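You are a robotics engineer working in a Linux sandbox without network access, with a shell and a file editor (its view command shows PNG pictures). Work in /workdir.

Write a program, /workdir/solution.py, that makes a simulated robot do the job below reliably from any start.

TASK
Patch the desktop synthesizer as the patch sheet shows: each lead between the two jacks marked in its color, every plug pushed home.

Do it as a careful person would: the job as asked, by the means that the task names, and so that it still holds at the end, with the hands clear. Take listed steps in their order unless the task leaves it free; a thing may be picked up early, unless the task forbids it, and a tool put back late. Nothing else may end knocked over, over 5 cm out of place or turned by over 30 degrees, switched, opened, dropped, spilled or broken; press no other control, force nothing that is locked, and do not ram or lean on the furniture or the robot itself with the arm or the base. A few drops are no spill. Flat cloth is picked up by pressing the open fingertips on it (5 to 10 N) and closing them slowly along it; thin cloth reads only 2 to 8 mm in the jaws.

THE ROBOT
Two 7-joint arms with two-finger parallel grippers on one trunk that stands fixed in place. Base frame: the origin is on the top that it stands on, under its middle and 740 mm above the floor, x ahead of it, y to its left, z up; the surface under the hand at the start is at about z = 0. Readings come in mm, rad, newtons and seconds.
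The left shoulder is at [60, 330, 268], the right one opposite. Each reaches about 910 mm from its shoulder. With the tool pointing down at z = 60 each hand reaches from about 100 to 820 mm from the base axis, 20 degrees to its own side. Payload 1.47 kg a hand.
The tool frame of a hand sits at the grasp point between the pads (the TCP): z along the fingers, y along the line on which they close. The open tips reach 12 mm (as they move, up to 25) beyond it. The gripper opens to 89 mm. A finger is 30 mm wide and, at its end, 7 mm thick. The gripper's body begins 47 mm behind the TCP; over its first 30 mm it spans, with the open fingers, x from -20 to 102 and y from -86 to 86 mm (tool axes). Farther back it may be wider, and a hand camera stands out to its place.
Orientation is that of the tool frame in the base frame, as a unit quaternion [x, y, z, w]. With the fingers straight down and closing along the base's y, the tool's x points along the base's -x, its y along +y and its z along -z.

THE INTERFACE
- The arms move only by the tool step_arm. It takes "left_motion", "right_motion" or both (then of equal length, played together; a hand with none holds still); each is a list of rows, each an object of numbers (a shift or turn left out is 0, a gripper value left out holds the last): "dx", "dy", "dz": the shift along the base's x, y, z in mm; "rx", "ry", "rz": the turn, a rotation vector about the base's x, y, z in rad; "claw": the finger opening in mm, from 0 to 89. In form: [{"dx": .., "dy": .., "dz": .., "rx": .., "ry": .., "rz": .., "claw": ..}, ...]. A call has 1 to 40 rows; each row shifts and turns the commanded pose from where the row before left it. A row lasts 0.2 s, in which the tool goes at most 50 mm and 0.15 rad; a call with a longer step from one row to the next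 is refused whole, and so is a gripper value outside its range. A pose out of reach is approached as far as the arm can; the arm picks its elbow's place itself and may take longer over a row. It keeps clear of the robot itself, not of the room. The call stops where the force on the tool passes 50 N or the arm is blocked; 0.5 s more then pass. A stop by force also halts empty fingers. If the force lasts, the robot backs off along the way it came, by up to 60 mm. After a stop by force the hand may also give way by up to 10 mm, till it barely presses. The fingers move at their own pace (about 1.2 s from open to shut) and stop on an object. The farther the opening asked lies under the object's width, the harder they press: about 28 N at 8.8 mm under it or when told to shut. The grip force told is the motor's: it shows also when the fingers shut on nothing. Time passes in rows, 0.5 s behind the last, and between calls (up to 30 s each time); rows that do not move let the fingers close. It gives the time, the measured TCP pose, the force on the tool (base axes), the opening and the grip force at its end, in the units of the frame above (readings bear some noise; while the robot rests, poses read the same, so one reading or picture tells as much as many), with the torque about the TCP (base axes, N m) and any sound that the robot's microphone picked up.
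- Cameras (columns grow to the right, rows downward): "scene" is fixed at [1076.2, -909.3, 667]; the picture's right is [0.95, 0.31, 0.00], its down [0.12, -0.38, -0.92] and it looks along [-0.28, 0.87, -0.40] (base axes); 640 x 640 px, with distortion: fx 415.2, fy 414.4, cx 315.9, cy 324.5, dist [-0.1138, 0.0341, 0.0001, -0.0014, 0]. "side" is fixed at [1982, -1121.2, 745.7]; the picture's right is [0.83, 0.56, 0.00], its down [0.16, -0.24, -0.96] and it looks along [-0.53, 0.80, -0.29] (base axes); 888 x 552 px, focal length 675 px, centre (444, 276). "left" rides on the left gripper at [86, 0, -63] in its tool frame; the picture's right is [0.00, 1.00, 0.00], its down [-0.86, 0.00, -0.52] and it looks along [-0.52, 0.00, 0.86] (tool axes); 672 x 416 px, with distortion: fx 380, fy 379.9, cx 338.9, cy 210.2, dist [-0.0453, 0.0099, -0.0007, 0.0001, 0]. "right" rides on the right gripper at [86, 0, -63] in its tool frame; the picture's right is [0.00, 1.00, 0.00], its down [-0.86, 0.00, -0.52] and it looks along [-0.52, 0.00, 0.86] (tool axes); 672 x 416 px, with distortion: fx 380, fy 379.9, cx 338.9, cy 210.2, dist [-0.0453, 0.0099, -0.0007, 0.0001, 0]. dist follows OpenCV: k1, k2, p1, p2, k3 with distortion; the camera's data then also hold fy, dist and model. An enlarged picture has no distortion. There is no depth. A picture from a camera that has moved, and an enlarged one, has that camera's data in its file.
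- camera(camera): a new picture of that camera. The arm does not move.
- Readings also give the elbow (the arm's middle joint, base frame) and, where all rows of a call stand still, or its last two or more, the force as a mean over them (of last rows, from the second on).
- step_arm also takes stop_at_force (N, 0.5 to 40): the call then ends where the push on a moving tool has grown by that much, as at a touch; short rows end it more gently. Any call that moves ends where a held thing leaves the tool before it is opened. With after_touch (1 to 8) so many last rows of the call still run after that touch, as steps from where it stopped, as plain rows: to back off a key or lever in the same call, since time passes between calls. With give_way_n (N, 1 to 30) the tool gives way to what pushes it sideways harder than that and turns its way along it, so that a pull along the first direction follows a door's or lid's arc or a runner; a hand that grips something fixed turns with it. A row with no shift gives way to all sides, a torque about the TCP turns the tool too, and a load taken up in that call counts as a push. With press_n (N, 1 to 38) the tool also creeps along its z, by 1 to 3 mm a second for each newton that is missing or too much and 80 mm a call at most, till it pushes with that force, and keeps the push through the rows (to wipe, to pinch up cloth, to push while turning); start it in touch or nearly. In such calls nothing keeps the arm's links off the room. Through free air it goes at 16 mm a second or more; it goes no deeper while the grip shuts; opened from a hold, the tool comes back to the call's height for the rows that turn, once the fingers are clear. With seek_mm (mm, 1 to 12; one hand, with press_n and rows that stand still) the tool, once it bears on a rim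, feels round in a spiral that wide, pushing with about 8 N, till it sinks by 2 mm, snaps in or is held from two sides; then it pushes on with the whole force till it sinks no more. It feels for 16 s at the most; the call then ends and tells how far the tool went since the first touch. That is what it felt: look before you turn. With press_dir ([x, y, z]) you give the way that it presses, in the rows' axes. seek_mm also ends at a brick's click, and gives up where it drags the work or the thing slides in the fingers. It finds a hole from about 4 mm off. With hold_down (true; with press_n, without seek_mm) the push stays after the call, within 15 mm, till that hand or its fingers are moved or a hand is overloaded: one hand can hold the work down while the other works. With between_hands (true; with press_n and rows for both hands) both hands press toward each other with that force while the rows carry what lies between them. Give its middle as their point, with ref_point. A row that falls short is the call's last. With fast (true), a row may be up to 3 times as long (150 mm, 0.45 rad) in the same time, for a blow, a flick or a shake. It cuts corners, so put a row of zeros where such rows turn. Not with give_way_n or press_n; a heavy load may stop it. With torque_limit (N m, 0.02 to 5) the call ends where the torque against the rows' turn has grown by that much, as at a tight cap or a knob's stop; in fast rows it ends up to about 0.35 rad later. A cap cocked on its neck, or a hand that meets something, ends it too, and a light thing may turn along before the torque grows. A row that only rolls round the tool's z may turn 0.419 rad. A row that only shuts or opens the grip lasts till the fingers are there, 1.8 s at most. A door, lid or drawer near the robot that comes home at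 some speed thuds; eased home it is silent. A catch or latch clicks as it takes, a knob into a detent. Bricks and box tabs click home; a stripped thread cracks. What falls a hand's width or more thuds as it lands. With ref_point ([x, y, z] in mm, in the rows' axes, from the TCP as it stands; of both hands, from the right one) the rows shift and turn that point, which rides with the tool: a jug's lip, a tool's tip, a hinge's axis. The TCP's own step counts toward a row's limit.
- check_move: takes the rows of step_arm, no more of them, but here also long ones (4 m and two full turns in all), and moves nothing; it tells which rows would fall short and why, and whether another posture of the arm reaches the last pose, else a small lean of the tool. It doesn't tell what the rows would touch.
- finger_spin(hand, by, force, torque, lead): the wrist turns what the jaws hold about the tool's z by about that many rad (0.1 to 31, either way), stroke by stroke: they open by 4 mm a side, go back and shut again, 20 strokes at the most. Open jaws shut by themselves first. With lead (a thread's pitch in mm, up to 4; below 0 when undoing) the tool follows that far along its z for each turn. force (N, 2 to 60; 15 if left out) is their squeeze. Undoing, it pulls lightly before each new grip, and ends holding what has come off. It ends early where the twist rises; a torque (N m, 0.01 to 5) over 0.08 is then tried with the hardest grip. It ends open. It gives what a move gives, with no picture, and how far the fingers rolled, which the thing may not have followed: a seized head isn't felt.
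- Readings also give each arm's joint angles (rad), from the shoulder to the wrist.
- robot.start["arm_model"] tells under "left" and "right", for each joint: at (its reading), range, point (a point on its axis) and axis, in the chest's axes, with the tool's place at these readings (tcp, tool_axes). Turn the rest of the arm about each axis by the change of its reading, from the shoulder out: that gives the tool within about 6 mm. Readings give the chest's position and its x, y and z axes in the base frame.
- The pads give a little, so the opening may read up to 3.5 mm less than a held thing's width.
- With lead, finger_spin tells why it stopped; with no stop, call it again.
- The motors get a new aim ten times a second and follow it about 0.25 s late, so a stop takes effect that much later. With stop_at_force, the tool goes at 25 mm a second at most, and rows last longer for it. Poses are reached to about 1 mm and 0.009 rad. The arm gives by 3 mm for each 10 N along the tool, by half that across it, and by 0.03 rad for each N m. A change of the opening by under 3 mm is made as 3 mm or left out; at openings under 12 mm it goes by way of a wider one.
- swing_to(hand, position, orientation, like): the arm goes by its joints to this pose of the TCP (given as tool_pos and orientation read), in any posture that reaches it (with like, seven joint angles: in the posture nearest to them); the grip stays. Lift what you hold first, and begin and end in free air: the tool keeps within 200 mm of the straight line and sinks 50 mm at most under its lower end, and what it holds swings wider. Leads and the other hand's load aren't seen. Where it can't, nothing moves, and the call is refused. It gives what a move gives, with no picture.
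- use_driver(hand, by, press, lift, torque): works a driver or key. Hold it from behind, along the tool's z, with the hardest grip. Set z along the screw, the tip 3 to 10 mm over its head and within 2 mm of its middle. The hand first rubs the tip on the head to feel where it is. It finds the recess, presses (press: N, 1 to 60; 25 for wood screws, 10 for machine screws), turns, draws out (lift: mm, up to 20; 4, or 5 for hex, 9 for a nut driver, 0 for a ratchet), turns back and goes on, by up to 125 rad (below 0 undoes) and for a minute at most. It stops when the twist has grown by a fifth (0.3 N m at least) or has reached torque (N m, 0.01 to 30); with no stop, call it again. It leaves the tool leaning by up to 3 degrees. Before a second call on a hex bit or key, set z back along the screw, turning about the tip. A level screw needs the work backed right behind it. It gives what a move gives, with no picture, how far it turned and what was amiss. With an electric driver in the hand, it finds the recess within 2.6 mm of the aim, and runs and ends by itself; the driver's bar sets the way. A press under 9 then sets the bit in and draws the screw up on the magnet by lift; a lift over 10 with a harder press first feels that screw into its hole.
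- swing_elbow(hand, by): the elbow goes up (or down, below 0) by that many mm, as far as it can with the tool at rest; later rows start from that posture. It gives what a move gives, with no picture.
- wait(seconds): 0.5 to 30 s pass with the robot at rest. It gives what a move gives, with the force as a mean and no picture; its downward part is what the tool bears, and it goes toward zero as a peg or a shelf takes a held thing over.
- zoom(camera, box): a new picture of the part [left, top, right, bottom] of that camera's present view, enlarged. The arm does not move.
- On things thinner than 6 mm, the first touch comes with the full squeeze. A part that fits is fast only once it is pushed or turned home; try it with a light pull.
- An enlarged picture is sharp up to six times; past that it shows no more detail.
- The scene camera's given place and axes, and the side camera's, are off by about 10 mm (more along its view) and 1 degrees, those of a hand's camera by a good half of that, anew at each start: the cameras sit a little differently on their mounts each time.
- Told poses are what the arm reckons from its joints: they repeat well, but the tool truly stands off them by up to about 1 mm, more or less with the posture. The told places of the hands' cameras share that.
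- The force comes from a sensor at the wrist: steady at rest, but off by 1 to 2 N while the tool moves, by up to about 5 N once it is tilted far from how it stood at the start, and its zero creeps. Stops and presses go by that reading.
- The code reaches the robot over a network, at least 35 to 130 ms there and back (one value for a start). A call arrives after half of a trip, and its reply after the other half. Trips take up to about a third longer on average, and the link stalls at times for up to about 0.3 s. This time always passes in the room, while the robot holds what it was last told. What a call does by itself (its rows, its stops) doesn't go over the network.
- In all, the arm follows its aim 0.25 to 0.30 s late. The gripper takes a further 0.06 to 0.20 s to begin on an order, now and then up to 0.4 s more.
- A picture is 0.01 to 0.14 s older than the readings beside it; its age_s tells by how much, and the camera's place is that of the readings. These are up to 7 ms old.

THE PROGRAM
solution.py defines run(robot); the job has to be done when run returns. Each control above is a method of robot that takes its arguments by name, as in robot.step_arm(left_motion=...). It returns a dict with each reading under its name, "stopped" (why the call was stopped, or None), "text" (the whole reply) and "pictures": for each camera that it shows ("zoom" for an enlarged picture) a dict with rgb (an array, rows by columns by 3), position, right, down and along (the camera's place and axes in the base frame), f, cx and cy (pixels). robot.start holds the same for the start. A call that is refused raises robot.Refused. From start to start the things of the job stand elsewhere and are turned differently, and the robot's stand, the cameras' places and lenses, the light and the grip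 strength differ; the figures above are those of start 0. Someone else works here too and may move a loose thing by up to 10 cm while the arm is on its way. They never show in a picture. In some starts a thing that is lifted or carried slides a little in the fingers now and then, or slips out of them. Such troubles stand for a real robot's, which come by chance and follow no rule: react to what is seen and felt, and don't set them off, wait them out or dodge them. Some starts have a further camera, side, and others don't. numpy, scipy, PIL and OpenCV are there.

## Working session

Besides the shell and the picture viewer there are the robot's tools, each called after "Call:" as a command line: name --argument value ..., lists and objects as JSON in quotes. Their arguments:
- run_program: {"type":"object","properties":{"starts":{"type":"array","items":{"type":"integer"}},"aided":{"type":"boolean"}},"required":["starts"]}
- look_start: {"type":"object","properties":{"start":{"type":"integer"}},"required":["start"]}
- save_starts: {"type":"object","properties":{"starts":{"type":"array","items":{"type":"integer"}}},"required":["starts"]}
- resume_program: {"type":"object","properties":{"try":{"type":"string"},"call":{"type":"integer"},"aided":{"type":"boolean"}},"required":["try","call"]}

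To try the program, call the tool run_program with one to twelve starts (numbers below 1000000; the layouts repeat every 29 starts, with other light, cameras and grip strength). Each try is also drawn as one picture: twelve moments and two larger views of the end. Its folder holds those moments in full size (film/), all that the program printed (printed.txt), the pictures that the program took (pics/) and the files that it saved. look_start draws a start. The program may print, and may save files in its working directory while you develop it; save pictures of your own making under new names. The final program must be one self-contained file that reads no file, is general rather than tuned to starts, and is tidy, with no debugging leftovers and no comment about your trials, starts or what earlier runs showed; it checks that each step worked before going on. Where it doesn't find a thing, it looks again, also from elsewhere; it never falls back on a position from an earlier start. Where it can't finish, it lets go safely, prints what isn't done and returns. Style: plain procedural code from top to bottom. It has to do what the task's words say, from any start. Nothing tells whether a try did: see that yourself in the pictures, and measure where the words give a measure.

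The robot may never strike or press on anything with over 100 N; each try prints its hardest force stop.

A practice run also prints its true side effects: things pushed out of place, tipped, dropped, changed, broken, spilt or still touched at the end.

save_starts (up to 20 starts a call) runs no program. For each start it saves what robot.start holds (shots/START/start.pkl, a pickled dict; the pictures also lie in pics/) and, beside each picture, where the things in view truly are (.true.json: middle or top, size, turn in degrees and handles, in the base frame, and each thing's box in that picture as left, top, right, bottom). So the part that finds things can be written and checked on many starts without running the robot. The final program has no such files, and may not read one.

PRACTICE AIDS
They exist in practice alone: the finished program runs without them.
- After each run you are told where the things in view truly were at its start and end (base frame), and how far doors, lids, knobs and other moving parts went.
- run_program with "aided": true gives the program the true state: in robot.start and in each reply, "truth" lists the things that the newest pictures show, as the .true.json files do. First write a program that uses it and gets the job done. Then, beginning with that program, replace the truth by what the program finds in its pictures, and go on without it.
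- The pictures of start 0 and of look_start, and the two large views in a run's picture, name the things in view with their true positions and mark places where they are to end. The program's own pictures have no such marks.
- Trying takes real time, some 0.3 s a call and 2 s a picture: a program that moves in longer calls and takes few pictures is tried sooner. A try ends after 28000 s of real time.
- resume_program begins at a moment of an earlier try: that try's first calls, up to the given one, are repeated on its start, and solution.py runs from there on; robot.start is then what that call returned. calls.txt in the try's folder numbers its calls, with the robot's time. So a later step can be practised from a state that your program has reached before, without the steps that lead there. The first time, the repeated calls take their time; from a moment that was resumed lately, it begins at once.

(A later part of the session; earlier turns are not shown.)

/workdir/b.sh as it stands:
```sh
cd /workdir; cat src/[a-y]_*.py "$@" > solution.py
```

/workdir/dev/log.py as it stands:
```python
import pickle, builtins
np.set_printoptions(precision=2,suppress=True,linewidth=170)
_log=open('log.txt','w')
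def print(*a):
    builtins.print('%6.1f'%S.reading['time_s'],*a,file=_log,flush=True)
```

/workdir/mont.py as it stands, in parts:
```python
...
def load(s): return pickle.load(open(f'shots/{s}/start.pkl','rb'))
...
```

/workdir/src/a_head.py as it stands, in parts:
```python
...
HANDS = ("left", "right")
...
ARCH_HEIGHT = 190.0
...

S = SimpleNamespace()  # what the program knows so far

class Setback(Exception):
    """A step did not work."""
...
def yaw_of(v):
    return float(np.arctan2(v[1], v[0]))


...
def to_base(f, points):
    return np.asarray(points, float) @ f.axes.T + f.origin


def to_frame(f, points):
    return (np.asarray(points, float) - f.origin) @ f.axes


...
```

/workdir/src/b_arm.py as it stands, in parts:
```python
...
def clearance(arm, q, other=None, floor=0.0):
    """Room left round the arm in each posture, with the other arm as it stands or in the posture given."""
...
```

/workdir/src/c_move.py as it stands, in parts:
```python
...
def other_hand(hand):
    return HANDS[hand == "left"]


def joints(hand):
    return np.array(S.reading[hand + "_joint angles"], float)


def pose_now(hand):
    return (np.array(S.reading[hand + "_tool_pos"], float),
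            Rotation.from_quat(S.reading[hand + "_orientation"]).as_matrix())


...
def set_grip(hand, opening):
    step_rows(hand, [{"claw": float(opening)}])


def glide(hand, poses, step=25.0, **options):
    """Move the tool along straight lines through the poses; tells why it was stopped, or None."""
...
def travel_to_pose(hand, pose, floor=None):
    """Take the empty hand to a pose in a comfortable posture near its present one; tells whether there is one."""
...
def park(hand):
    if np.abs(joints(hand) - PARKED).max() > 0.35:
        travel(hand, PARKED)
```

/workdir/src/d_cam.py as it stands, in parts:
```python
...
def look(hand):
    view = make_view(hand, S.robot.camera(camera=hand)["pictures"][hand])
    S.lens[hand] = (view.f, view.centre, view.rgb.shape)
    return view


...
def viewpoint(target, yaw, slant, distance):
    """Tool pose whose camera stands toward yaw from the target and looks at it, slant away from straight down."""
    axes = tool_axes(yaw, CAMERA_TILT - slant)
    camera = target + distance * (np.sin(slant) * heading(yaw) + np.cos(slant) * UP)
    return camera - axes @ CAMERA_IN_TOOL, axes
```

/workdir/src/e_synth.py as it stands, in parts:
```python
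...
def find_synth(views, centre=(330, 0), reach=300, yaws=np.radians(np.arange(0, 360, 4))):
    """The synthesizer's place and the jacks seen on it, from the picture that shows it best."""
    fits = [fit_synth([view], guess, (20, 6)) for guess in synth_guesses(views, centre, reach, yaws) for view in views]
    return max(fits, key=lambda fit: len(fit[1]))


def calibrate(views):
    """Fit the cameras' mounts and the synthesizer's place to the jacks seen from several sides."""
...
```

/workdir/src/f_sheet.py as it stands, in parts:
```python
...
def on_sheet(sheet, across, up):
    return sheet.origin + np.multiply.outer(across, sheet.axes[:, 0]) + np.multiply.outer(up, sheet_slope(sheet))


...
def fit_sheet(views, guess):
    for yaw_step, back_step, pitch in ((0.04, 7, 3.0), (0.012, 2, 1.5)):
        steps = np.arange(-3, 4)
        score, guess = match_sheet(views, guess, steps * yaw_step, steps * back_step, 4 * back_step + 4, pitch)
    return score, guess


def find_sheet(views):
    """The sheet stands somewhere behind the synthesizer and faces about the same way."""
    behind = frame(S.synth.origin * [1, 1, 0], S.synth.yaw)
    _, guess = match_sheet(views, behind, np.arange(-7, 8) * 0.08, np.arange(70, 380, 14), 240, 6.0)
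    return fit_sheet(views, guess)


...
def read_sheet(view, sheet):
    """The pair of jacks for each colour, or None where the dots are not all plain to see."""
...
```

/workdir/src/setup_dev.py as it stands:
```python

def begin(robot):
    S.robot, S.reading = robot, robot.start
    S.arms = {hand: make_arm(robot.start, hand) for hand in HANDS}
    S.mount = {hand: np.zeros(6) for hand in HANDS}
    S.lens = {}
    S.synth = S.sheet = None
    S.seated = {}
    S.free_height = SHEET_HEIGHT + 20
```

View /workdir/tmp/m.png

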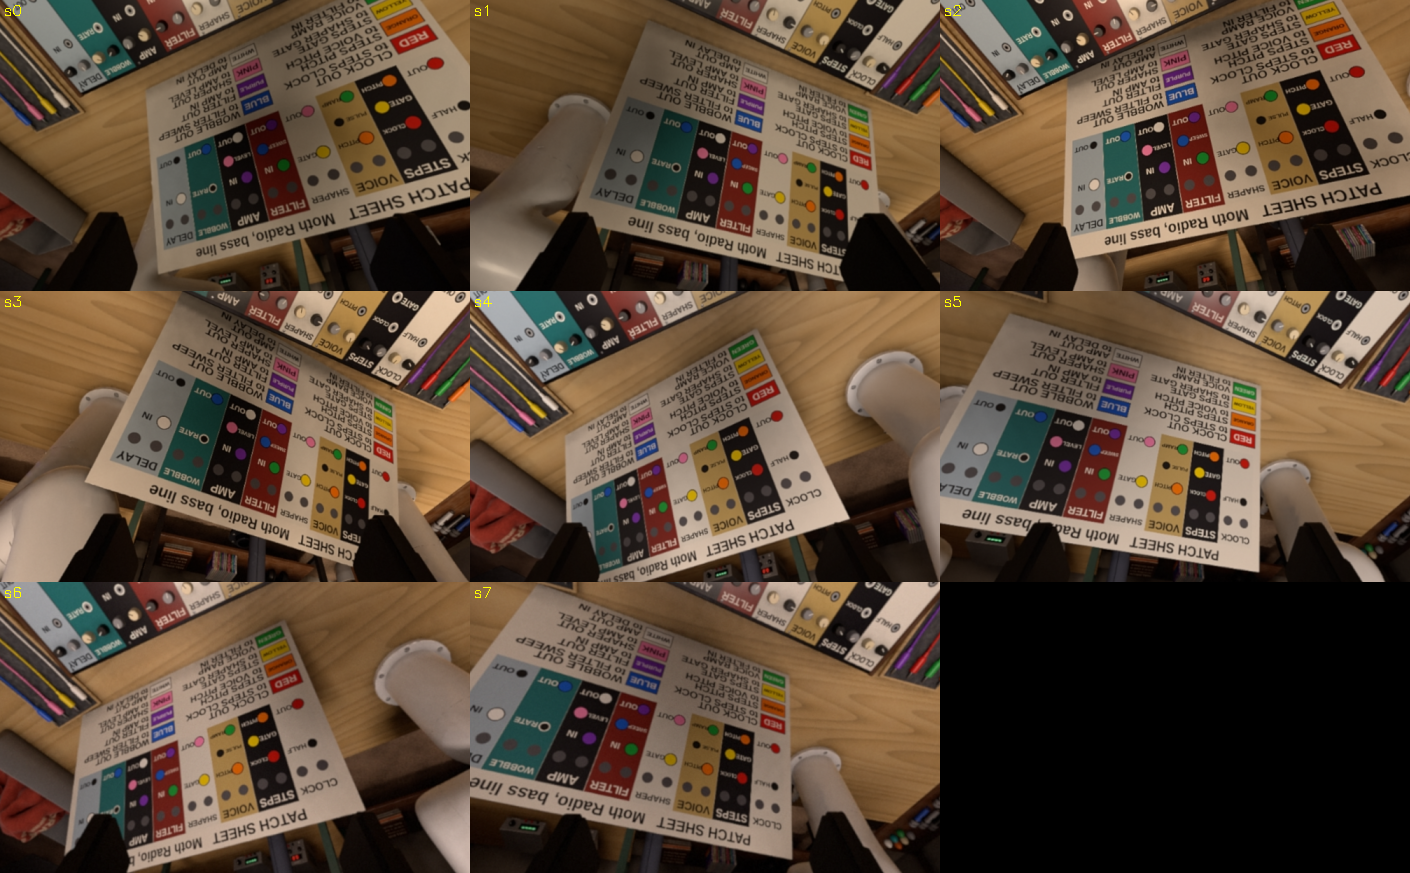

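```bash
cd /workdir; cat > src/g_survey.py <<'E'

# ---------------------------------------------------------------- getting to know the table

def survey():
    """Find the synthesizer and the sheet from high above; gives the pictures that showed them."""
    for hand in HANDS:
        position, axes = pose_now(hand)
        if position[2] < 330:
            glide(hand, [(np.r_[position[:2], 335], axes)])
    for x, y, height in ((320, 200, 650), (260, 150, 700), (400, 260, 620)):
        for hand in sorted(HANDS, key=lambda h: abs(pose_now(h)[0][1])):
            travel_to_pose(hand, viewpoint(np.array([x, y if hand == "left" else -y, 0]), 0, 0, height))
        views = [look(hand) for hand in HANDS]
        synth, spots = find_synth(views)
        if len(spots) < 8:
            continue
        S.synth = synth
        score, sheet = find_sheet(views)
        if score > 0.4:
            S.sheet, S.free_height = sheet, ARCH_HEIGHT
            return views
    raise Setback("the synthesizer and its sheet were not found")


def look_from(hand, target, yaw, slant, distance):
    """A list with the picture from that viewpoint, empty where the hand cannot get there."""
    return [look(hand)] if travel_to_pose(hand, viewpoint(target, yaw, slant, distance)) else []


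def panel_views(hand, twist):
    foot = S.arms[hand].points[0]
    u = np.clip(to_frame(S.synth, [400, foot[1] / 3, 0])[0], -100, 100)
    target = to_base(S.synth, [u, -24, 0])
    views = []
    for yaw, slant, distance in ((-1.4, 0.5, 380), (-0.5, 0.6, 400), (0.4, 0.25, 360), (1.4, 0.5, 380)):
        views += look_from(hand, target, yaw_of(target - foot) + yaw + twist, slant, distance)
    return views


def calibrate_hands():
    """Let each hand look at the panel from several sides, till its camera is known well; gives the pictures."""
    for twist in (0.0, 0.3, -0.3):
        views = []
        for hand in HANDS:
            park(other_hand(hand))
            set_grip(hand, READY_OPENING)
            views += panel_views(hand, twist)
        if calibrate(views):
            return views
        survey()
    raise Setback("the jacks could not be measured")


def read_patch():
    """Read the sheet until two pictures agree."""
    readings = []
    for hand in HANDS[::-1]:
        park(other_hand(hand))
        for aside, slant in ((0.15, 0.65), (-0.15, 0.55), (0.45, 0.7), (-0.45, 0.7)):
            for view in look_from(hand, on_sheet(S.sheet, 0.0, 255.0), S.sheet.yaw - np.pi / 2 + aside, slant, 420):
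                score, sheet = fit_sheet([view], S.sheet)
                if score < 0.45:
                    score, sheet = find_sheet([view])
                if score < 0.45:
                    continue
                S.sheet, patch = sheet, read_sheet(view, sheet)
                if patch and patch in readings:
                    return patch
                readings.append(patch)
    raise Setback("the sheet could not be read")
E
python3 - <<'E'
s=open('/workdir/src/a_head.py').read()
s=s.replace('S = SimpleNamespace()','READY_OPENING, LIGHT_GRIP = 24.0, 10.3\n\nS = SimpleNamespace()')
open('/workdir/src/a_head.py','w').write(s)
E
cat > dev/rec.py <<'E'

# dev: keep every view with the truth
import os
os.makedirs('views',exist_ok=True)
_make_view=make_view
_N=[0]
class _Rob:
    def __init__(s,r): s.r=r; s.truth=None
    def __getattr__(s,k):
        f=getattr(s.r,k)
        if k in('camera','zoom'):
            def g(**a):
                x=f(**a); s.truth=x.get('truth'); return x
            return g
        return f
def make_view(hand,picture):
    v=_make_view(hand,picture); v.truth=S.robot.truth; v.n=_N[0]; v.time=S.reading['time_s']; _N[0]+=1
    return v
def keep(name,**things):
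    pickle.dump(dict(things,synth=S.synth,sheet=S.sheet,mount=S.mount,seated=dict(S.seated),lens=S.lens,reading={k:v for k,v in S.reading.items() if k not in('pictures',)}),open('views/%s.pkl'%name,'wb'))
E
cat > dev/t_all.py <<'E'
def run(robot):
    begin(_Rob(robot))
    views=survey(); print('survey',S.synth.origin,S.sheet.origin,[clearance(S.arms[h],joints(h)) for h in HANDS])
    cal=calibrate_hands(); print('cal',len(cal),S.synth.origin,S.mount)
    patch=read_patch(); print(patch,S.sheet.origin,_N)
    keep('survey',views=views,cal=cal,patch=patch)
E
./b.sh src/setup_dev.py dev/log.py dev/rec.py dev/t_all.py; df -h /workdir | tail -1
```

```text
/dev/vda        252G  2.1G   80G   3% /
```

Call:
run_program --starts '[0,1,2,4,5,6,7,8,10,11,13,14]' --aided true

```text
start 0: the program ran to its end; ended at 76 s after 61 calls; force stops 0; side effects: none; picture: runs/016_start0/film.png
truly, at the start (base frame, mm): red mini lead middle [489.0, -176.0, 11.0]; red mini plug middle [643.0, -178.0, 14.0], turned -93.0 degrees; red mini plug middle [336.0, -174.0, 14.0], turned 87.0 degrees; orange mini lead middle [488.0, -240.0, 11.0]; orange mini plug middle [642.0, -242.0, 14.0], turned -93.0 degrees; orange mini plug middle [335.0, -238.0, 14.0], turned 87.0 degrees; yellow mini lead middle [481.0, 430.0, 11.0]; yellow mini plug middle [635.0, 426.0, 14.0], turned -94.0 degrees; yellow mini plug middle [328.0, 434.0, 14.0], turned 86.0 degrees; green mini lead middle [489.0, -208.0, 11.0]; green mini plug middle [642.0, -210.0, 14.0], turned -93.0 degrees; green mini plug middle [335.0, -206.0, 14.0], turned 87.0 degrees; blue mini lead middle [483.0, 494.0, 11.0]; blue mini plug middle [636.0, 490.0, 14.0], turned -94.0 degrees; purple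 mini lead middle [490.0, -144.0, 11.0]; purple mini plug middle [643.0, -146.0, 14.0], turned -93.0 degrees
truly, at the end (base frame, mm): red mini lead middle [489.0, -176.0, 11.0]; red mini plug middle [643.0, -178.0, 14.0], turned -93.0 degrees; red mini plug middle [336.0, -174.0, 14.0], turned 87.0 degrees; orange mini lead middle [488.0, -240.0, 11.0]; orange mini plug middle [642.0, -242.0, 14.0], turned -93.0 degrees; orange mini plug middle [335.0, -238.0, 14.0], turned 87.0 degrees; yellow mini lead middle [481.0, 430.0, 11.0]; yellow mini plug middle [635.0, 426.0, 14.0], turned -94.0 degrees; yellow mini plug middle [328.0, 434.0, 14.0], turned 86.0 degrees; green mini lead middle [489.0, -208.0, 11.0]; green mini plug middle [642.0, -210.0, 14.0], turned -93.0 degrees; green mini plug middle [335.0, -206.0, 14.0], turned 87.0 degrees; blue mini lead middle [483.0, 494.0, 11.0]; blue mini plug middle [636.0, 490.0, 14.0], turned -94.0 degrees; blue mini plug middle [329.0, 498.0, 14.0], turned 86.0 degrees; purple mini lead middle [490.0, -144.0, 11.0]

start 1: the program ran to its end; ended at 75 s after 62 calls; force stops 0; side effects: none; picture: runs/016_start1/film.png
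truly, at the start (base frame, mm): red mini lead middle [151.0, 140.0, 11.0]; red mini plug middle [-2.0, 148.0, 14.0], turned 84.0 degrees; red mini plug middle [304.0, 131.0, 14.0], turned -96.0 degrees; orange mini lead middle [155.0, 203.0, 11.0]; orange mini plug middle [1.0, 212.0, 14.0], turned 84.0 degrees; orange mini plug middle [308.0, 195.0, 14.0], turned -96.0 degrees; yellow mini lead middle [169.0, -490.0, 11.0]; yellow mini plug middle [15.0, -485.0, 14.0], turned 86.0 degrees; yellow mini plug middle [322.0, -495.0, 14.0], turned -94.0 degrees; green mini lead middle [153.0, 172.0, 11.0]; green mini plug middle [0.0, 180.0, 14.0], turned 84.0 degrees; green mini plug middle [306.0, 163.0, 14.0], turned -96.0 degrees; blue mini lead middle [167.0, -554.0, 11.0]; blue mini plug middle [13.0, -549.0, 14.0], turned 86.0 degrees; blue mini plug middle [320.0, -559.0, 14.0], turned -94.0 degrees; purple mini lead middle [149.0, 108.0, 11.0]
truly, at the end (base frame, mm): red mini lead middle [151.0, 140.0, 11.0]; red mini plug middle [-2.0, 148.0, 14.0], turned 84.0 degrees; red mini plug middle [304.0, 131.0, 14.0], turned -96.0 degrees; orange mini lead middle [155.0, 203.0, 11.0]; orange mini plug middle [1.0, 212.0, 14.0], turned 84.0 degrees; orange mini plug middle [308.0, 195.0, 14.0], turned -96.0 degrees; yellow mini lead middle [169.0, -490.0, 11.0]; yellow mini plug middle [15.0, -485.0, 14.0], turned 86.0 degrees; yellow mini plug middle [322.0, -495.0, 14.0], turned -94.0 degrees; green mini lead middle [153.0, 172.0, 11.0]; green mini plug middle [0.0, 180.0, 14.0], turned 84.0 degrees; green mini plug middle [306.0, 163.0, 14.0], turned -96.0 degrees; blue mini lead middle [167.0, -554.0, 11.0]; blue mini plug middle [13.0, -549.0, 14.0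], turned 86.0 degrees; blue mini plug middle [320.0, -559.0, 14.0], turned -94.0 degrees; purple mini lead middle [149.0, 108.0, 11.0]

start 2: the program ran to its end; ended at 83 s after 62 calls; force stops 0; side effects: none; picture: runs/016_start2/film.png
truly, at the start (base frame, mm): red mini lead middle [507.0, -374.0, 11.0]; red mini plug middle [660.0, -372.0, 14.0], turned -92.0 degrees; red mini plug middle [353.0, -376.0, 14.0], turned 88.0 degrees; orange mini lead middle [508.0, -438.0, 11.0]; orange mini plug middle [661.0, -436.0, 14.0], turned -92.0 degrees; orange mini plug middle [354.0, -440.0, 14.0], turned 88.0 degrees; yellow mini lead middle [485.0, 234.0, 11.0]; yellow mini plug middle [638.0, 234.0, 14.0], turned -92.0 degrees; green mini lead middle [507.0, -406.0, 11.0]; green mini plug middle [661.0, -404.0, 14.0], turned -92.0 degrees; green mini plug middle [354.0, -408.0, 14.0], turned 88.0 degrees; blue mini lead middle [485.0, 298.0, 11.0]; blue mini plug middle [638.0, 298.0, 14.0], turned -92.0 degrees; purple mini lead middle [506.0, -342.0, 11.0]; purple mini plug middle [660.0, -340.0, 14.0], turned -92.0 degrees; purple mini plug middle [353.0, -344.0, 14.0], turned 88.0 degrees
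truly, at the end (base frame, mm): red mini lead middle [507.0, -374.0, 11.0]; red mini plug middle [660.0, -372.0, 14.0], turned -92.0 degrees; red mini plug middle [353.0, -376.0, 14.0], turned 88.0 degrees; orange mini lead middle [508.0, -438.0, 11.0]; orange mini plug middle [661.0, -436.0, 14.0], turned -92.0 degrees; orange mini plug middle [354.0, -440.0, 14.0], turned 88.0 degrees; yellow mini lead middle [485.0, 234.0, 11.0]; yellow mini plug middle [638.0, 234.0, 14.0], turned -92.0 degrees; yellow mini plug middle [332.0, 234.0, 14.0], turned 88.0 degrees; green mini lead middle [507.0, -406.0, 11.0]; green mini plug middle [661.0, -404.0, 14.0], turned -92.0 degrees; green mini plug middle [354.0, -408.0, 14.0], turned 88.0 degrees; blue mini lead middle [485.0, 298.0, 11.0]; blue mini plug middle [638.0, 298.0, 14.0], turned -92.0 degrees; blue mini plug middle [332.0, 298.0, 14.0], turned 88.0 degrees; purple mini lead middle [506.0, -342.0, 11.0]

start 4: the program ran to its end; ended at 77 s after 63 calls; force stops 0; side effects: none; picture: runs/016_start4/film.png
truly, at the start (base frame, mm): red mini lead middle [142.0, 440.0, 11.0]; red mini plug middle [-12.0, 439.0, 14.0], turned 88.0 degrees; red mini plug middle [295.0, 440.0, 14.0], turned -93.0 degrees; orange mini lead middle [142.0, 504.0, 11.0]; orange mini plug middle [-12.0, 503.0, 14.0], turned 88.0 degrees; orange mini plug middle [295.0, 504.0, 14.0], turned -92.0 degrees; yellow mini lead middle [165.0, -184.0, 11.0]; yellow mini plug middle [11.0, -184.0, 14.0], turned 88.0 degrees; yellow mini plug middle [318.0, -184.0, 14.0], turned -92.0 degrees; green mini lead middle [142.0, 472.0, 11.0]; green mini plug middle [-12.0, 471.0, 14.0], turned 88.0 degrees; green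 mini plug middle [295.0, 472.0, 14.0], turned -92.0 degrees; blue mini lead middle [165.0, -248.0, 11.0]; blue mini plug middle [11.0, -248.0, 14.0], turned 88.0 degrees; blue mini plug middle [318.0, -248.0, 14.0], turned -92.0 degrees; purple mini lead middle [142.0, 408.0, 11.0]
truly, at the end (base frame, mm): red mini lead middle [142.0, 440.0, 11.0]; red mini plug middle [-12.0, 439.0, 14.0], turned 88.0 degrees; red mini plug middle [295.0, 440.0, 14.0], turned -93.0 degrees; orange mini lead middle [142.0, 504.0, 11.0]; orange mini plug middle [-12.0, 503.0, 14.0], turned 88.0 degrees; orange mini plug middle [295.0, 504.0, 14.0], turned -92.0 degrees; yellow mini lead middle [165.0, -184.0, 11.0]; yellow mini plug middle [11.0, -184.0, 14.0], turned 88.0 degrees; yellow mini plug middle [318.0, -184.0, 14.0], turned -92.0 degrees; green mini lead middle [142.0, 472.0, 11.0]; green mini plug middle [-12.0, 471.0, 14.0], turned 88.0 degrees; green mini plug middle [295.0, 472.0, 14.0], turned -92.0 degrees; blue mini lead middle [165.0, -248.0, 11.0]; blue mini plug middle [11.0, -248.0, 14.0], turned 88.0 degrees; blue mini plug middle [318.0, -248.0, 14.0], turned -92.0 degrees; purple mini lead middle [142.0, 408.0, 11.0]

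start 5: the program ran to its end; ended at 74 s after 58 calls; force stops 0; side effects: none; picture: runs/016_start5/film.png
truly, at the start (base frame, mm): red mini lead middle [483.0, -295.0, 11.0]; red mini plug middle [637.0, -297.0, 14.0], turned -93.0 degrees; red mini plug middle [330.0, -294.0, 14.0], turned 87.0 degrees; orange mini lead middle [482.0, -359.0, 11.0]; orange mini plug middle [636.0, -361.0, 14.0], turned -93.0 degrees; orange mini plug middle [329.0, -358.0, 14.0], turned 87.0 degrees; yellow mini lead middle [485.0, 334.0, 11.0]; yellow mini plug middle [638.0, 334.0, 14.0], turned -92.0 degrees; yellow mini plug middle [332.0, 334.0, 14.0], turned 88.0 degrees; green mini lead middle [483.0, -327.0, 11.0]; green mini plug middle [636.0, -329.0, 14.0], turned -93.0 degrees; green mini plug middle [329.0, -326.0, 14.0], turned 87.0 degrees; blue mini lead middle [485.0, 398.0, 11.0]; blue mini plug middle [638.0, 398.0, 14.0], turned -92.0 degrees; blue mini plug middle [332.0, 398.0, 14.0], turned 88.0 degrees; purple mini lead middle [484.0, -263.0, 11.0]
truly, at the end (base frame, mm): red mini lead middle [483.0, -295.0, 11.0]; red mini plug middle [637.0, -297.0, 14.0], turned -93.0 degrees; red mini plug middle [330.0, -294.0, 14.0], turned 87.0 degrees; orange mini lead middle [482.0, -359.0, 11.0]; orange mini plug middle [636.0, -361.0, 14.0], turned -93.0 degrees; orange mini plug middle [329.0, -358.0, 14.0], turned 87.0 degrees; yellow mini lead middle [485.0, 334.0, 11.0]; yellow mini plug middle [638.0, 334.0, 14.0], turned -92.0 degrees; yellow mini plug middle [332.0, 334.0, 14.0], turned 88.0 degrees; green mini lead middle [483.0, -327.0, 11.0]; green mini plug middle [636.0, -329.0, 14.0], turned -93.0 degrees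; green mini plug middle [329.0, -326.0, 14.0], turned 87.0 degrees; blue mini lead middle [485.0, 398.0, 11.0]; blue mini plug middle [638.0, 398.0, 14.0], turned -92.0 degrees; blue mini plug middle [332.0, 398.0, 14.0], turned 88.0 degrees; purple mini lead middle [484.0, -263.0, 11.0]

start 6: the program ran to its end; ended at 73 s after 60 calls; force stops 0; side effects: none; picture: runs/016_start6/film.png
truly, at the start (base frame, mm): red mini lead middle [150.0, 123.0, 11.0]; red mini plug middle [-4.0, 122.0, 14.0], turned 88.0 degrees; red mini plug middle [303.0, 123.0, 14.0], turned -93.0 degrees; orange mini lead middle [150.0, 187.0, 11.0]; orange mini plug middle [-4.0, 186.0, 14.0], turned 88.0 degrees; orange mini plug middle [303.0, 187.0, 14.0], turned -92.0 degrees; yellow mini lead middle [165.0, -484.0, 11.0]; yellow mini plug middle [11.0, -484.0, 14.0], turned 88.0 degrees; yellow mini plug middle [318.0, -484.0, 14.0], turned -92.0 degrees; green mini lead middle [150.0, 155.0, 11.0]; green mini plug middle [-4.0, 154.0, 14.0], turned 88.0 degrees; green mini plug middle [303.0, 155.0, 14.0], turned -92.0 degrees; blue mini lead middle [165.0, -548.0, 11.0]; blue mini plug middle [11.0, -548.0, 14.0], turned 88.0 degrees; blue mini plug middle [318.0, -548.0, 14.0], turned -92.0 degrees; purple mini lead middle [150.0, 91.0, 11.0]
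truly, at the end (base frame, mm): red mini lead middle [150.0, 123.0, 11.0]; red mini plug middle [-4.0, 122.0, 14.0], turned 88.0 degrees; red mini plug middle [303.0, 123.0, 14.0], turned -93.0 degrees; orange mini lead middle [150.0, 187.0, 11.0]; orange mini plug middle [-4.0, 186.0, 14.0], turned 88.0 degrees; orange mini plug middle [303.0, 187.0, 14.0], turned -92.0 degrees; yellow mini lead middle [165.0, -484.0, 11.0]; yellow mini plug middle [11.0, -484.0, 14.0], turned 88.0 degrees; yellow mini plug middle [318.0, -484.0, 14.0], turned -92.0 degrees; green mini lead middle [150.0, 155.0, 11.0]; green mini plug middle [-4.0, 154.0, 14.0], turned 88.0 degrees; green mini plug middle [303.0, 155.0, 14.0], turned -92.0 degrees; blue mini lead middle [165.0, -548.0, 11.0]; blue mini plug middle [11.0, -548.0, 14.0], turned 88.0 degrees; blue mini plug middle [318.0, -548.0, 14.0], turned -92.0 degrees; purple mini lead middle [150.0, 91.0, 11.0]

start 7: the program ran to its end; ended at 73 s after 59 calls; force stops 0; side effects: none; picture: runs/016_start7/film.png
truly, at the start (base frame, mm): red mini lead middle [485.0, -274.0, 11.0]; red mini plug middle [638.0, -274.0, 14.0], turned -93.0 degrees; red mini plug middle [332.0, -274.0, 14.0], turned 87.0 degrees; orange mini lead middle [485.0, -338.0, 11.0]; orange mini plug middle [638.0, -338.0, 14.0], turned -92.0 degrees; orange mini plug middle [332.0, -338.0, 14.0], turned 88.0 degrees; yellow mini lead middle [485.0, 334.0, 11.0]; yellow mini plug middle [638.0, 334.0, 14.0], turned -92.0 degrees; yellow mini plug middle [332.0, 334.0, 14.0], turned 88.0 degrees; green mini lead middle [485.0, -306.0, 11.0]; green mini plug middle [638.0, -306.0, 14.0], turned -93.0 degrees; green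 mini plug middle [332.0, -306.0, 14.0], turned 87.0 degrees; blue mini lead middle [485.0, 398.0, 11.0]; blue mini plug middle [638.0, 398.0, 14.0], turned -92.0 degrees; blue mini plug middle [332.0, 398.0, 14.0], turned 88.0 degrees; purple mini lead middle [485.0, -242.0, 11.0]
truly, at the end (base frame, mm): red mini lead middle [485.0, -274.0, 11.0]; red mini plug middle [638.0, -274.0, 14.0], turned -93.0 degrees; red mini plug middle [332.0, -274.0, 14.0], turned 87.0 degrees; orange mini lead middle [485.0, -338.0, 11.0]; orange mini plug middle [638.0, -338.0, 14.0], turned -92.0 degrees; orange mini plug middle [332.0, -338.0, 14.0], turned 88.0 degrees; yellow mini lead middle [485.0, 334.0, 11.0]; yellow mini plug middle [638.0, 334.0, 14.0], turned -92.0 degrees; yellow mini plug middle [332.0, 334.0, 14.0], turned 88.0 degrees; green mini lead middle [485.0, -306.0, 11.0]; green mini plug middle [638.0, -306.0, 14.0], turned -93.0 degrees; green mini plug middle [332.0, -306.0, 14.0], turned 87.0 degrees; blue mini lead middle [485.0, 398.0, 11.0]; blue mini plug middle [638.0, 398.0, 14.0], turned -92.0 degrees; blue mini plug middle [332.0, 398.0, 14.0], turned 88.0 degrees; purple mini lead middle [485.0, -242.0, 11.0]

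start 8: the program ran to its end; ended at 81 s after 63 calls; force stops 0; side effects: none; picture: runs/016_start8/film.png
truly, at the start (base frame, mm): red mini lead middle [148.0, 127.0, 11.0]; red mini plug middle [-5.0, 131.0, 14.0], turned 86.0 degrees; red mini plug middle [302.0, 122.0, 14.0], turned -94.0 degrees; orange mini lead middle [150.0, 190.0, 11.0]; orange mini plug middle [-3.0, 195.0, 14.0], turned 86.0 degrees; orange mini plug middle [304.0, 186.0, 14.0], turned -94.0 degrees; yellow mini lead middle [165.0, -484.0, 11.0]; yellow mini plug middle [11.0, -484.0, 14.0], turned 88.0 degrees; yellow mini plug middle [318.0, -484.0, 14.0], turned -92.0 degrees; green mini lead middle [149.0, 159.0, 11.0]; green mini plug middle [-4.0, 163.0, 14.0], turned 86.0 degrees; green mini plug middle [303.0, 154.0, 14.0], turned -94.0 degrees; blue mini lead middle [165.0, -548.0, 11.0]; blue mini plug middle [11.0, -548.0, 14.0], turned 88.0 degrees; blue mini plug middle [318.0, -548.0, 14.0], turned -92.0 degrees; purple mini lead middle [148.0, 94.0, 11.0]
truly, at the end (base frame, mm): red mini lead middle [148.0, 127.0, 11.0]; red mini plug middle [-5.0, 131.0, 14.0], turned 86.0 degrees; red mini plug middle [302.0, 122.0, 14.0], turned -94.0 degrees; orange mini lead middle [150.0, 190.0, 11.0]; orange mini plug middle [-3.0, 195.0, 14.0], turned 86.0 degrees; orange mini plug middle [304.0, 186.0, 14.0], turned -94.0 degrees; yellow mini lead middle [165.0, -484.0, 11.0]; yellow mini plug middle [11.0, -484.0, 14.0], turned 88.0 degrees; yellow mini plug middle [318.0, -484.0, 14.0], turned -92.0 degrees; green mini lead middle [149.0, 159.0, 11.0]; green mini plug middle [-4.0, 163.0, 14.0], turned 86.0 degrees; green mini plug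 middle [303.0, 154.0, 14.0], turned -94.0 degrees; blue mini lead middle [165.0, -548.0, 11.0]; blue mini plug middle [11.0, -548.0, 14.0], turned 88.0 degrees; blue mini plug middle [318.0, -548.0, 14.0], turned -92.0 degrees; purple mini lead middle [148.0, 94.0, 11.0]

start 10: the program ran to its end; ended at 74 s after 61 calls; force stops 0; side effects: none; picture: runs/016_start10/film.png
truly, at the start (base frame, mm): red mini lead middle [481.0, -289.0, 11.0]; red mini plug middle [634.0, -287.0, 14.0], turned -92.0 degrees; red mini plug middle [327.0, -290.0, 14.0], turned 88.0 degrees; orange mini lead middle [481.0, -353.0, 11.0]; orange mini plug middle [635.0, -351.0, 14.0], turned -92.0 degrees; orange mini plug middle [328.0, -354.0, 14.0], turned 88.0 degrees; yellow mini lead middle [485.0, 334.0, 11.0]; yellow mini plug middle [638.0, 334.0, 14.0], turned -92.0 degrees; yellow mini plug middle [332.0, 334.0, 14.0], turned 88.0 degrees; green mini lead middle [481.0, -321.0, 11.0]; green mini plug middle [635.0, -319.0, 14.0], turned -92.0 degrees; green mini plug middle [328.0, -322.0, 14.0], turned 88.0 degrees; blue mini lead middle [485.0, 398.0, 11.0]; blue mini plug middle [638.0, 398.0, 14.0], turned -92.0 degrees; blue mini plug middle [332.0, 398.0, 14.0], turned 88.0 degrees; purple mini lead middle [481.0, -257.0, 11.0]
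truly, at the end (base frame, mm): red mini lead middle [481.0, -289.0, 11.0]; red mini plug middle [634.0, -287.0, 14.0], turned -92.0 degrees; red mini plug middle [327.0, -290.0, 14.0], turned 88.0 degrees; orange mini lead middle [481.0, -353.0, 11.0]; orange mini plug middle [635.0, -351.0, 14.0], turned -92.0 degrees; orange mini plug middle [328.0, -354.0, 14.0], turned 88.0 degrees; yellow mini lead middle [485.0, 334.0, 11.0]; yellow mini plug middle [638.0, 334.0, 14.0], turned -92.0 degrees; yellow mini plug middle [332.0, 334.0, 14.0], turned 88.0 degrees; green mini lead middle [481.0, -321.0, 11.0]; green mini plug middle [635.0, -319.0, 14.0], turned -92.0 degrees; green mini plug middle [328.0, -322.0, 14.0], turned 88.0 degrees; blue mini lead middle [485.0, 398.0, 11.0]; blue mini plug middle [638.0, 398.0, 14.0], turned -92.0 degrees; blue mini plug middle [332.0, 398.0, 14.0], turned 88.0 degrees; purple mini lead middle [481.0, -257.0, 11.0]

start 11: the program ran to its end; ended at 75 s after 59 calls; force stops 0; side effects: none; picture: runs/016_start11/film.png
truly, at the start (base frame, mm): red mini lead middle [497.0, -279.0, 11.0]; red mini plug middle [650.0, -279.0, 14.0], turned -93.0 degrees; red mini plug middle [343.0, -279.0, 14.0], turned 87.0 degrees; orange mini lead middle [497.0, -343.0, 11.0]; orange mini plug middle [650.0, -343.0, 14.0], turned -92.0 degrees; orange mini plug middle [343.0, -343.0, 14.0], turned 88.0 degrees; yellow mini lead middle [485.0, 335.0, 11.0]; yellow mini plug middle [639.0, 341.0, 14.0], turned -90.0 degrees; yellow mini plug middle [332.0, 330.0, 14.0], turned 90.0 degrees; green mini lead middle [497.0, -311.0, 11.0]; green mini plug middle [650.0, -311.0, 14.0], turned -93.0 degrees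; green mini plug middle [343.0, -311.0, 14.0], turned 87.0 degrees; blue mini lead middle [483.0, 399.0, 11.0]; blue mini plug middle [636.0, 405.0, 14.0], turned -90.0 degrees; blue mini plug middle [330.0, 394.0, 14.0], turned 90.0 degrees; purple mini lead middle [497.0, -247.0, 11.0]
truly, at the end (base frame, mm): red mini lead middle [497.0, -279.0, 11.0]; red mini plug middle [650.0, -279.0, 14.0], turned -93.0 degrees; red mini plug middle [343.0, -279.0, 14.0], turned 87.0 degrees; orange mini lead middle [497.0, -343.0, 11.0]; orange mini plug middle [650.0, -343.0, 14.0], turned -92.0 degrees; orange mini plug middle [343.0, -343.0, 14.0], turned 88.0 degrees; yellow mini lead middle [485.0, 335.0, 11.0]; yellow mini plug middle [639.0, 341.0, 14.0], turned -90.0 degrees; yellow mini plug middle [332.0, 330.0, 14.0], turned 90.0 degrees; green mini lead middle [497.0, -311.0, 11.0]; green mini plug middle [650.0, -311.0, 14.0], turned -93.0 degrees; green mini plug middle [343.0, -311.0, 14.0], turned 87.0 degrees; blue mini lead middle [483.0, 399.0, 11.0]; blue mini plug middle [636.0, 405.0, 14.0], turned -90.0 degrees; blue mini plug middle [330.0, 394.0, 14.0], turned 90.0 degrees; purple mini lead middle [497.0, -247.0, 11.0]

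start 13: the program ran to its end; ended at 78 s after 61 calls; force stops 0; side effects: none; picture: runs/016_start13/film.png
truly, at the start (base frame, mm): red mini plug middle [302.0, 138.0, 14.0], turned -95.0 degrees; orange mini plug middle [304.0, 202.0, 14.0], turned -95.0 degrees; yellow mini lead middle [165.0, -484.0, 11.0]; green mini plug middle [303.0, 170.0, 14.0], turned -95.0 degrees; blue mini lead middle [165.0, -548.0, 11.0]; blue mini plug middle [11.0, -548.0, 14.0], turned 88.0 degrees; purple mini plug middle [301.0, 106.0, 14.0], turned -95.0 degrees; pink mini lead middle [165.0, -516.0, 11.0]; white mini lead middle [165.0, -452.0, 11.0]; patch sheet middle [506.0, -142.0, 133.0], turned -83.0 degrees; desktop synthesizer middle [235.0, -183.0, 31.0], turned -84.0 degrees; left lead board middle [149.0, 159.0, 4.0], turned -92.0 degrees
truly, at the end (base frame, mm): red mini lead middle [149.0, 143.0, 11.0]; red mini plug middle [-5.0, 149.0, 14.0], turned 85.0 degrees; red mini plug middle [302.0, 138.0, 14.0], turned -95.0 degrees; orange mini lead middle [151.0, 207.0, 11.0]; orange mini plug middle [-2.0, 213.0, 14.0], turned 85.0 degrees; orange mini plug middle [304.0, 202.0, 14.0], turned -95.0 degrees; yellow mini lead middle [165.0, -484.0, 11.0]; yellow mini plug middle [11.0, -484.0, 14.0], turned 88.0 degrees; yellow mini plug middle [318.0, -484.0, 14.0], turned -92.0 degrees; green mini lead middle [150.0, 175.0, 11.0]; green mini plug middle [-3.0, 181.0, 14.0], turned 85.0 degrees; green mini plug middle [303.0, 170.0, 14.0], turned -95.0 degrees; blue mini lead middle [165.0, -548.0, 11.0]; blue mini plug middle [11.0, -548.0, 14.0], turned 88.0 degrees; blue mini plug middle [318.0, -548.0, 14.0], turned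 -92.0 degrees; purple mini lead middle [148.0, 111.0, 11.0]

start 14: the program ran to its end; ended at 78 s after 60 calls; force stops 0; side effects: none; picture: runs/016_start14/film.png
truly, at the start (base frame, mm): red mini lead middle [487.0, -375.0, 11.0]; red mini plug middle [640.0, -375.0, 14.0], turned -92.0 degrees; red mini plug middle [333.0, -376.0, 14.0], turned 88.0 degrees; orange mini lead middle [487.0, -439.0, 11.0]; orange mini plug middle [640.0, -439.0, 14.0], turned -92.0 degrees; orange mini plug middle [333.0, -440.0, 14.0], turned 88.0 degrees; yellow mini lead middle [485.0, 234.0, 11.0]; yellow mini plug middle [638.0, 234.0, 14.0], turned -92.0 degrees; yellow mini plug middle [332.0, 234.0, 14.0], turned 88.0 degrees; green mini lead middle [487.0, -407.0, 11.0]; green mini plug middle [640.0, -407.0, 14.0], turned -92.0 degrees; green mini plug middle [333.0, -408.0, 14.0], turned 88.0 degrees; blue mini lead middle [485.0, 298.0, 11.0]; blue mini plug middle [638.0, 298.0, 14.0], turned -92.0 degrees; blue mini plug middle [332.0, 298.0, 14.0], turned 88.0 degrees; purple mini lead middle [486.0, -343.0, 11.0]
truly, at the end (base frame, mm): red mini lead middle [487.0, -375.0, 11.0]; red mini plug middle [640.0, -375.0, 14.0], turned -92.0 degrees; red mini plug middle [333.0, -376.0, 14.0], turned 88.0 degrees; orange mini lead middle [487.0, -439.0, 11.0]; orange mini plug middle [640.0, -439.0, 14.0], turned -92.0 degrees; orange mini plug middle [333.0, -440.0, 14.0], turned 88.0 degrees; yellow mini lead middle [485.0, 234.0, 11.0]; yellow mini plug middle [638.0, 234.0, 14.0], turned -92.0 degrees; yellow mini plug middle [332.0, 234.0, 14.0], turned 88.0 degrees; green mini lead middle [487.0, -407.0, 11.0];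 green mini plug middle [640.0, -407.0, 14.0], turned -92.0 degrees; green mini plug middle [333.0, -408.0, 14.0], turned 88.0 degrees; blue mini lead middle [485.0, 298.0, 11.0]; blue mini plug middle [638.0, 298.0, 14.0], turned -92.0 degrees; blue mini plug middle [332.0, 298.0, 14.0], turned 88.0 degrees; purple mini lead middle [486.0, -343.0, 11.0]
```

```bash
cd /workdir; for d in runs/016_*; do echo $d $(grep -c . $d/log.txt) $(tail -1 $d/log.txt | sed "s/'red': \[1, 2\], 'yellow': \[3, 8\], 'orange': \[4, 5\], 'green': \[7, 10\], 'pink': \[9, 14\], 'blue': \[11, 17\], 'purple': \[12, 13\], 'white': \[15, 18\]/same/") $(head -1 $d/log.txt | sed 's/.*\[array/[array/'); done; ls runs/016_start0 runs/016_start0/views; python3 - <<'E'
import sys; sys.path.insert(0,'/workdir')
import pickle
d=pickle.load(open('/workdir/runs/016_start13/views/survey.pkl','rb'))
print([(t['name'],t['centre']) for t in d['views'][0].truth if 'mini' not in t['name']], len(d['views'][0].truth))
E
```

```text
runs/016_start0 3 76.4 {same} [289.83 49.88 0. ] [12] [array([32.48]), array([83.64])]
runs/016_start1 3 75.0 {same} [ 394.88 -129.92 0. ] [12] [array([164.26]), array([164.2])]
runs/016_start10 3 74.1 {same} [271.08 1.04 0. ] [12] [array([57.48]), array([37.96])]
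runs/016_start11 3 74.9 {same} [283.89 1.79 0. ] [12] [array([41.13]), array([55.47])]
runs/016_start13 3 77.5 {same} [ 408.9 -154.87 0. ] [12] [array([164.53]), array([165.57])]
runs/016_start14 3 77.9 {same} [271.36 34.29 0. ] [12] [array([15.45]), array([79.18])]
runs/016_start2 3 82.6 {same} [264.57 41.39 0. ] [12] [array([15.31]), array([68.27])]
runs/016_start4 3 76.9 {same} [396.7 51.7 0. ] [12] [array([165.5]), array([164.])]
runs/016_start5 3 74.0 {same} [277.15 -4.92 0. ] [12] [array([49.81]), array([48.46])]
runs/016_start6 3 72.9 {same} [ 364.69 -184.8 0. ] [12] [array([164.54]), array([166.27])]
runs/016_start7 3 73.4 {same} [267.25 -31.89 0. ] [12] [array([68.13]), array([24.17])]
runs/016_start8 3 81.2 {same} [ 396.29 -100.7 0. ] [12] [array([163.84]), array([163.18])]
runs/016_start0:
calls.txt
film
film.png
log.txt
pics
printed.txt
solution.py
views

runs/016_start0/views:
survey.pkl
[] 16
```

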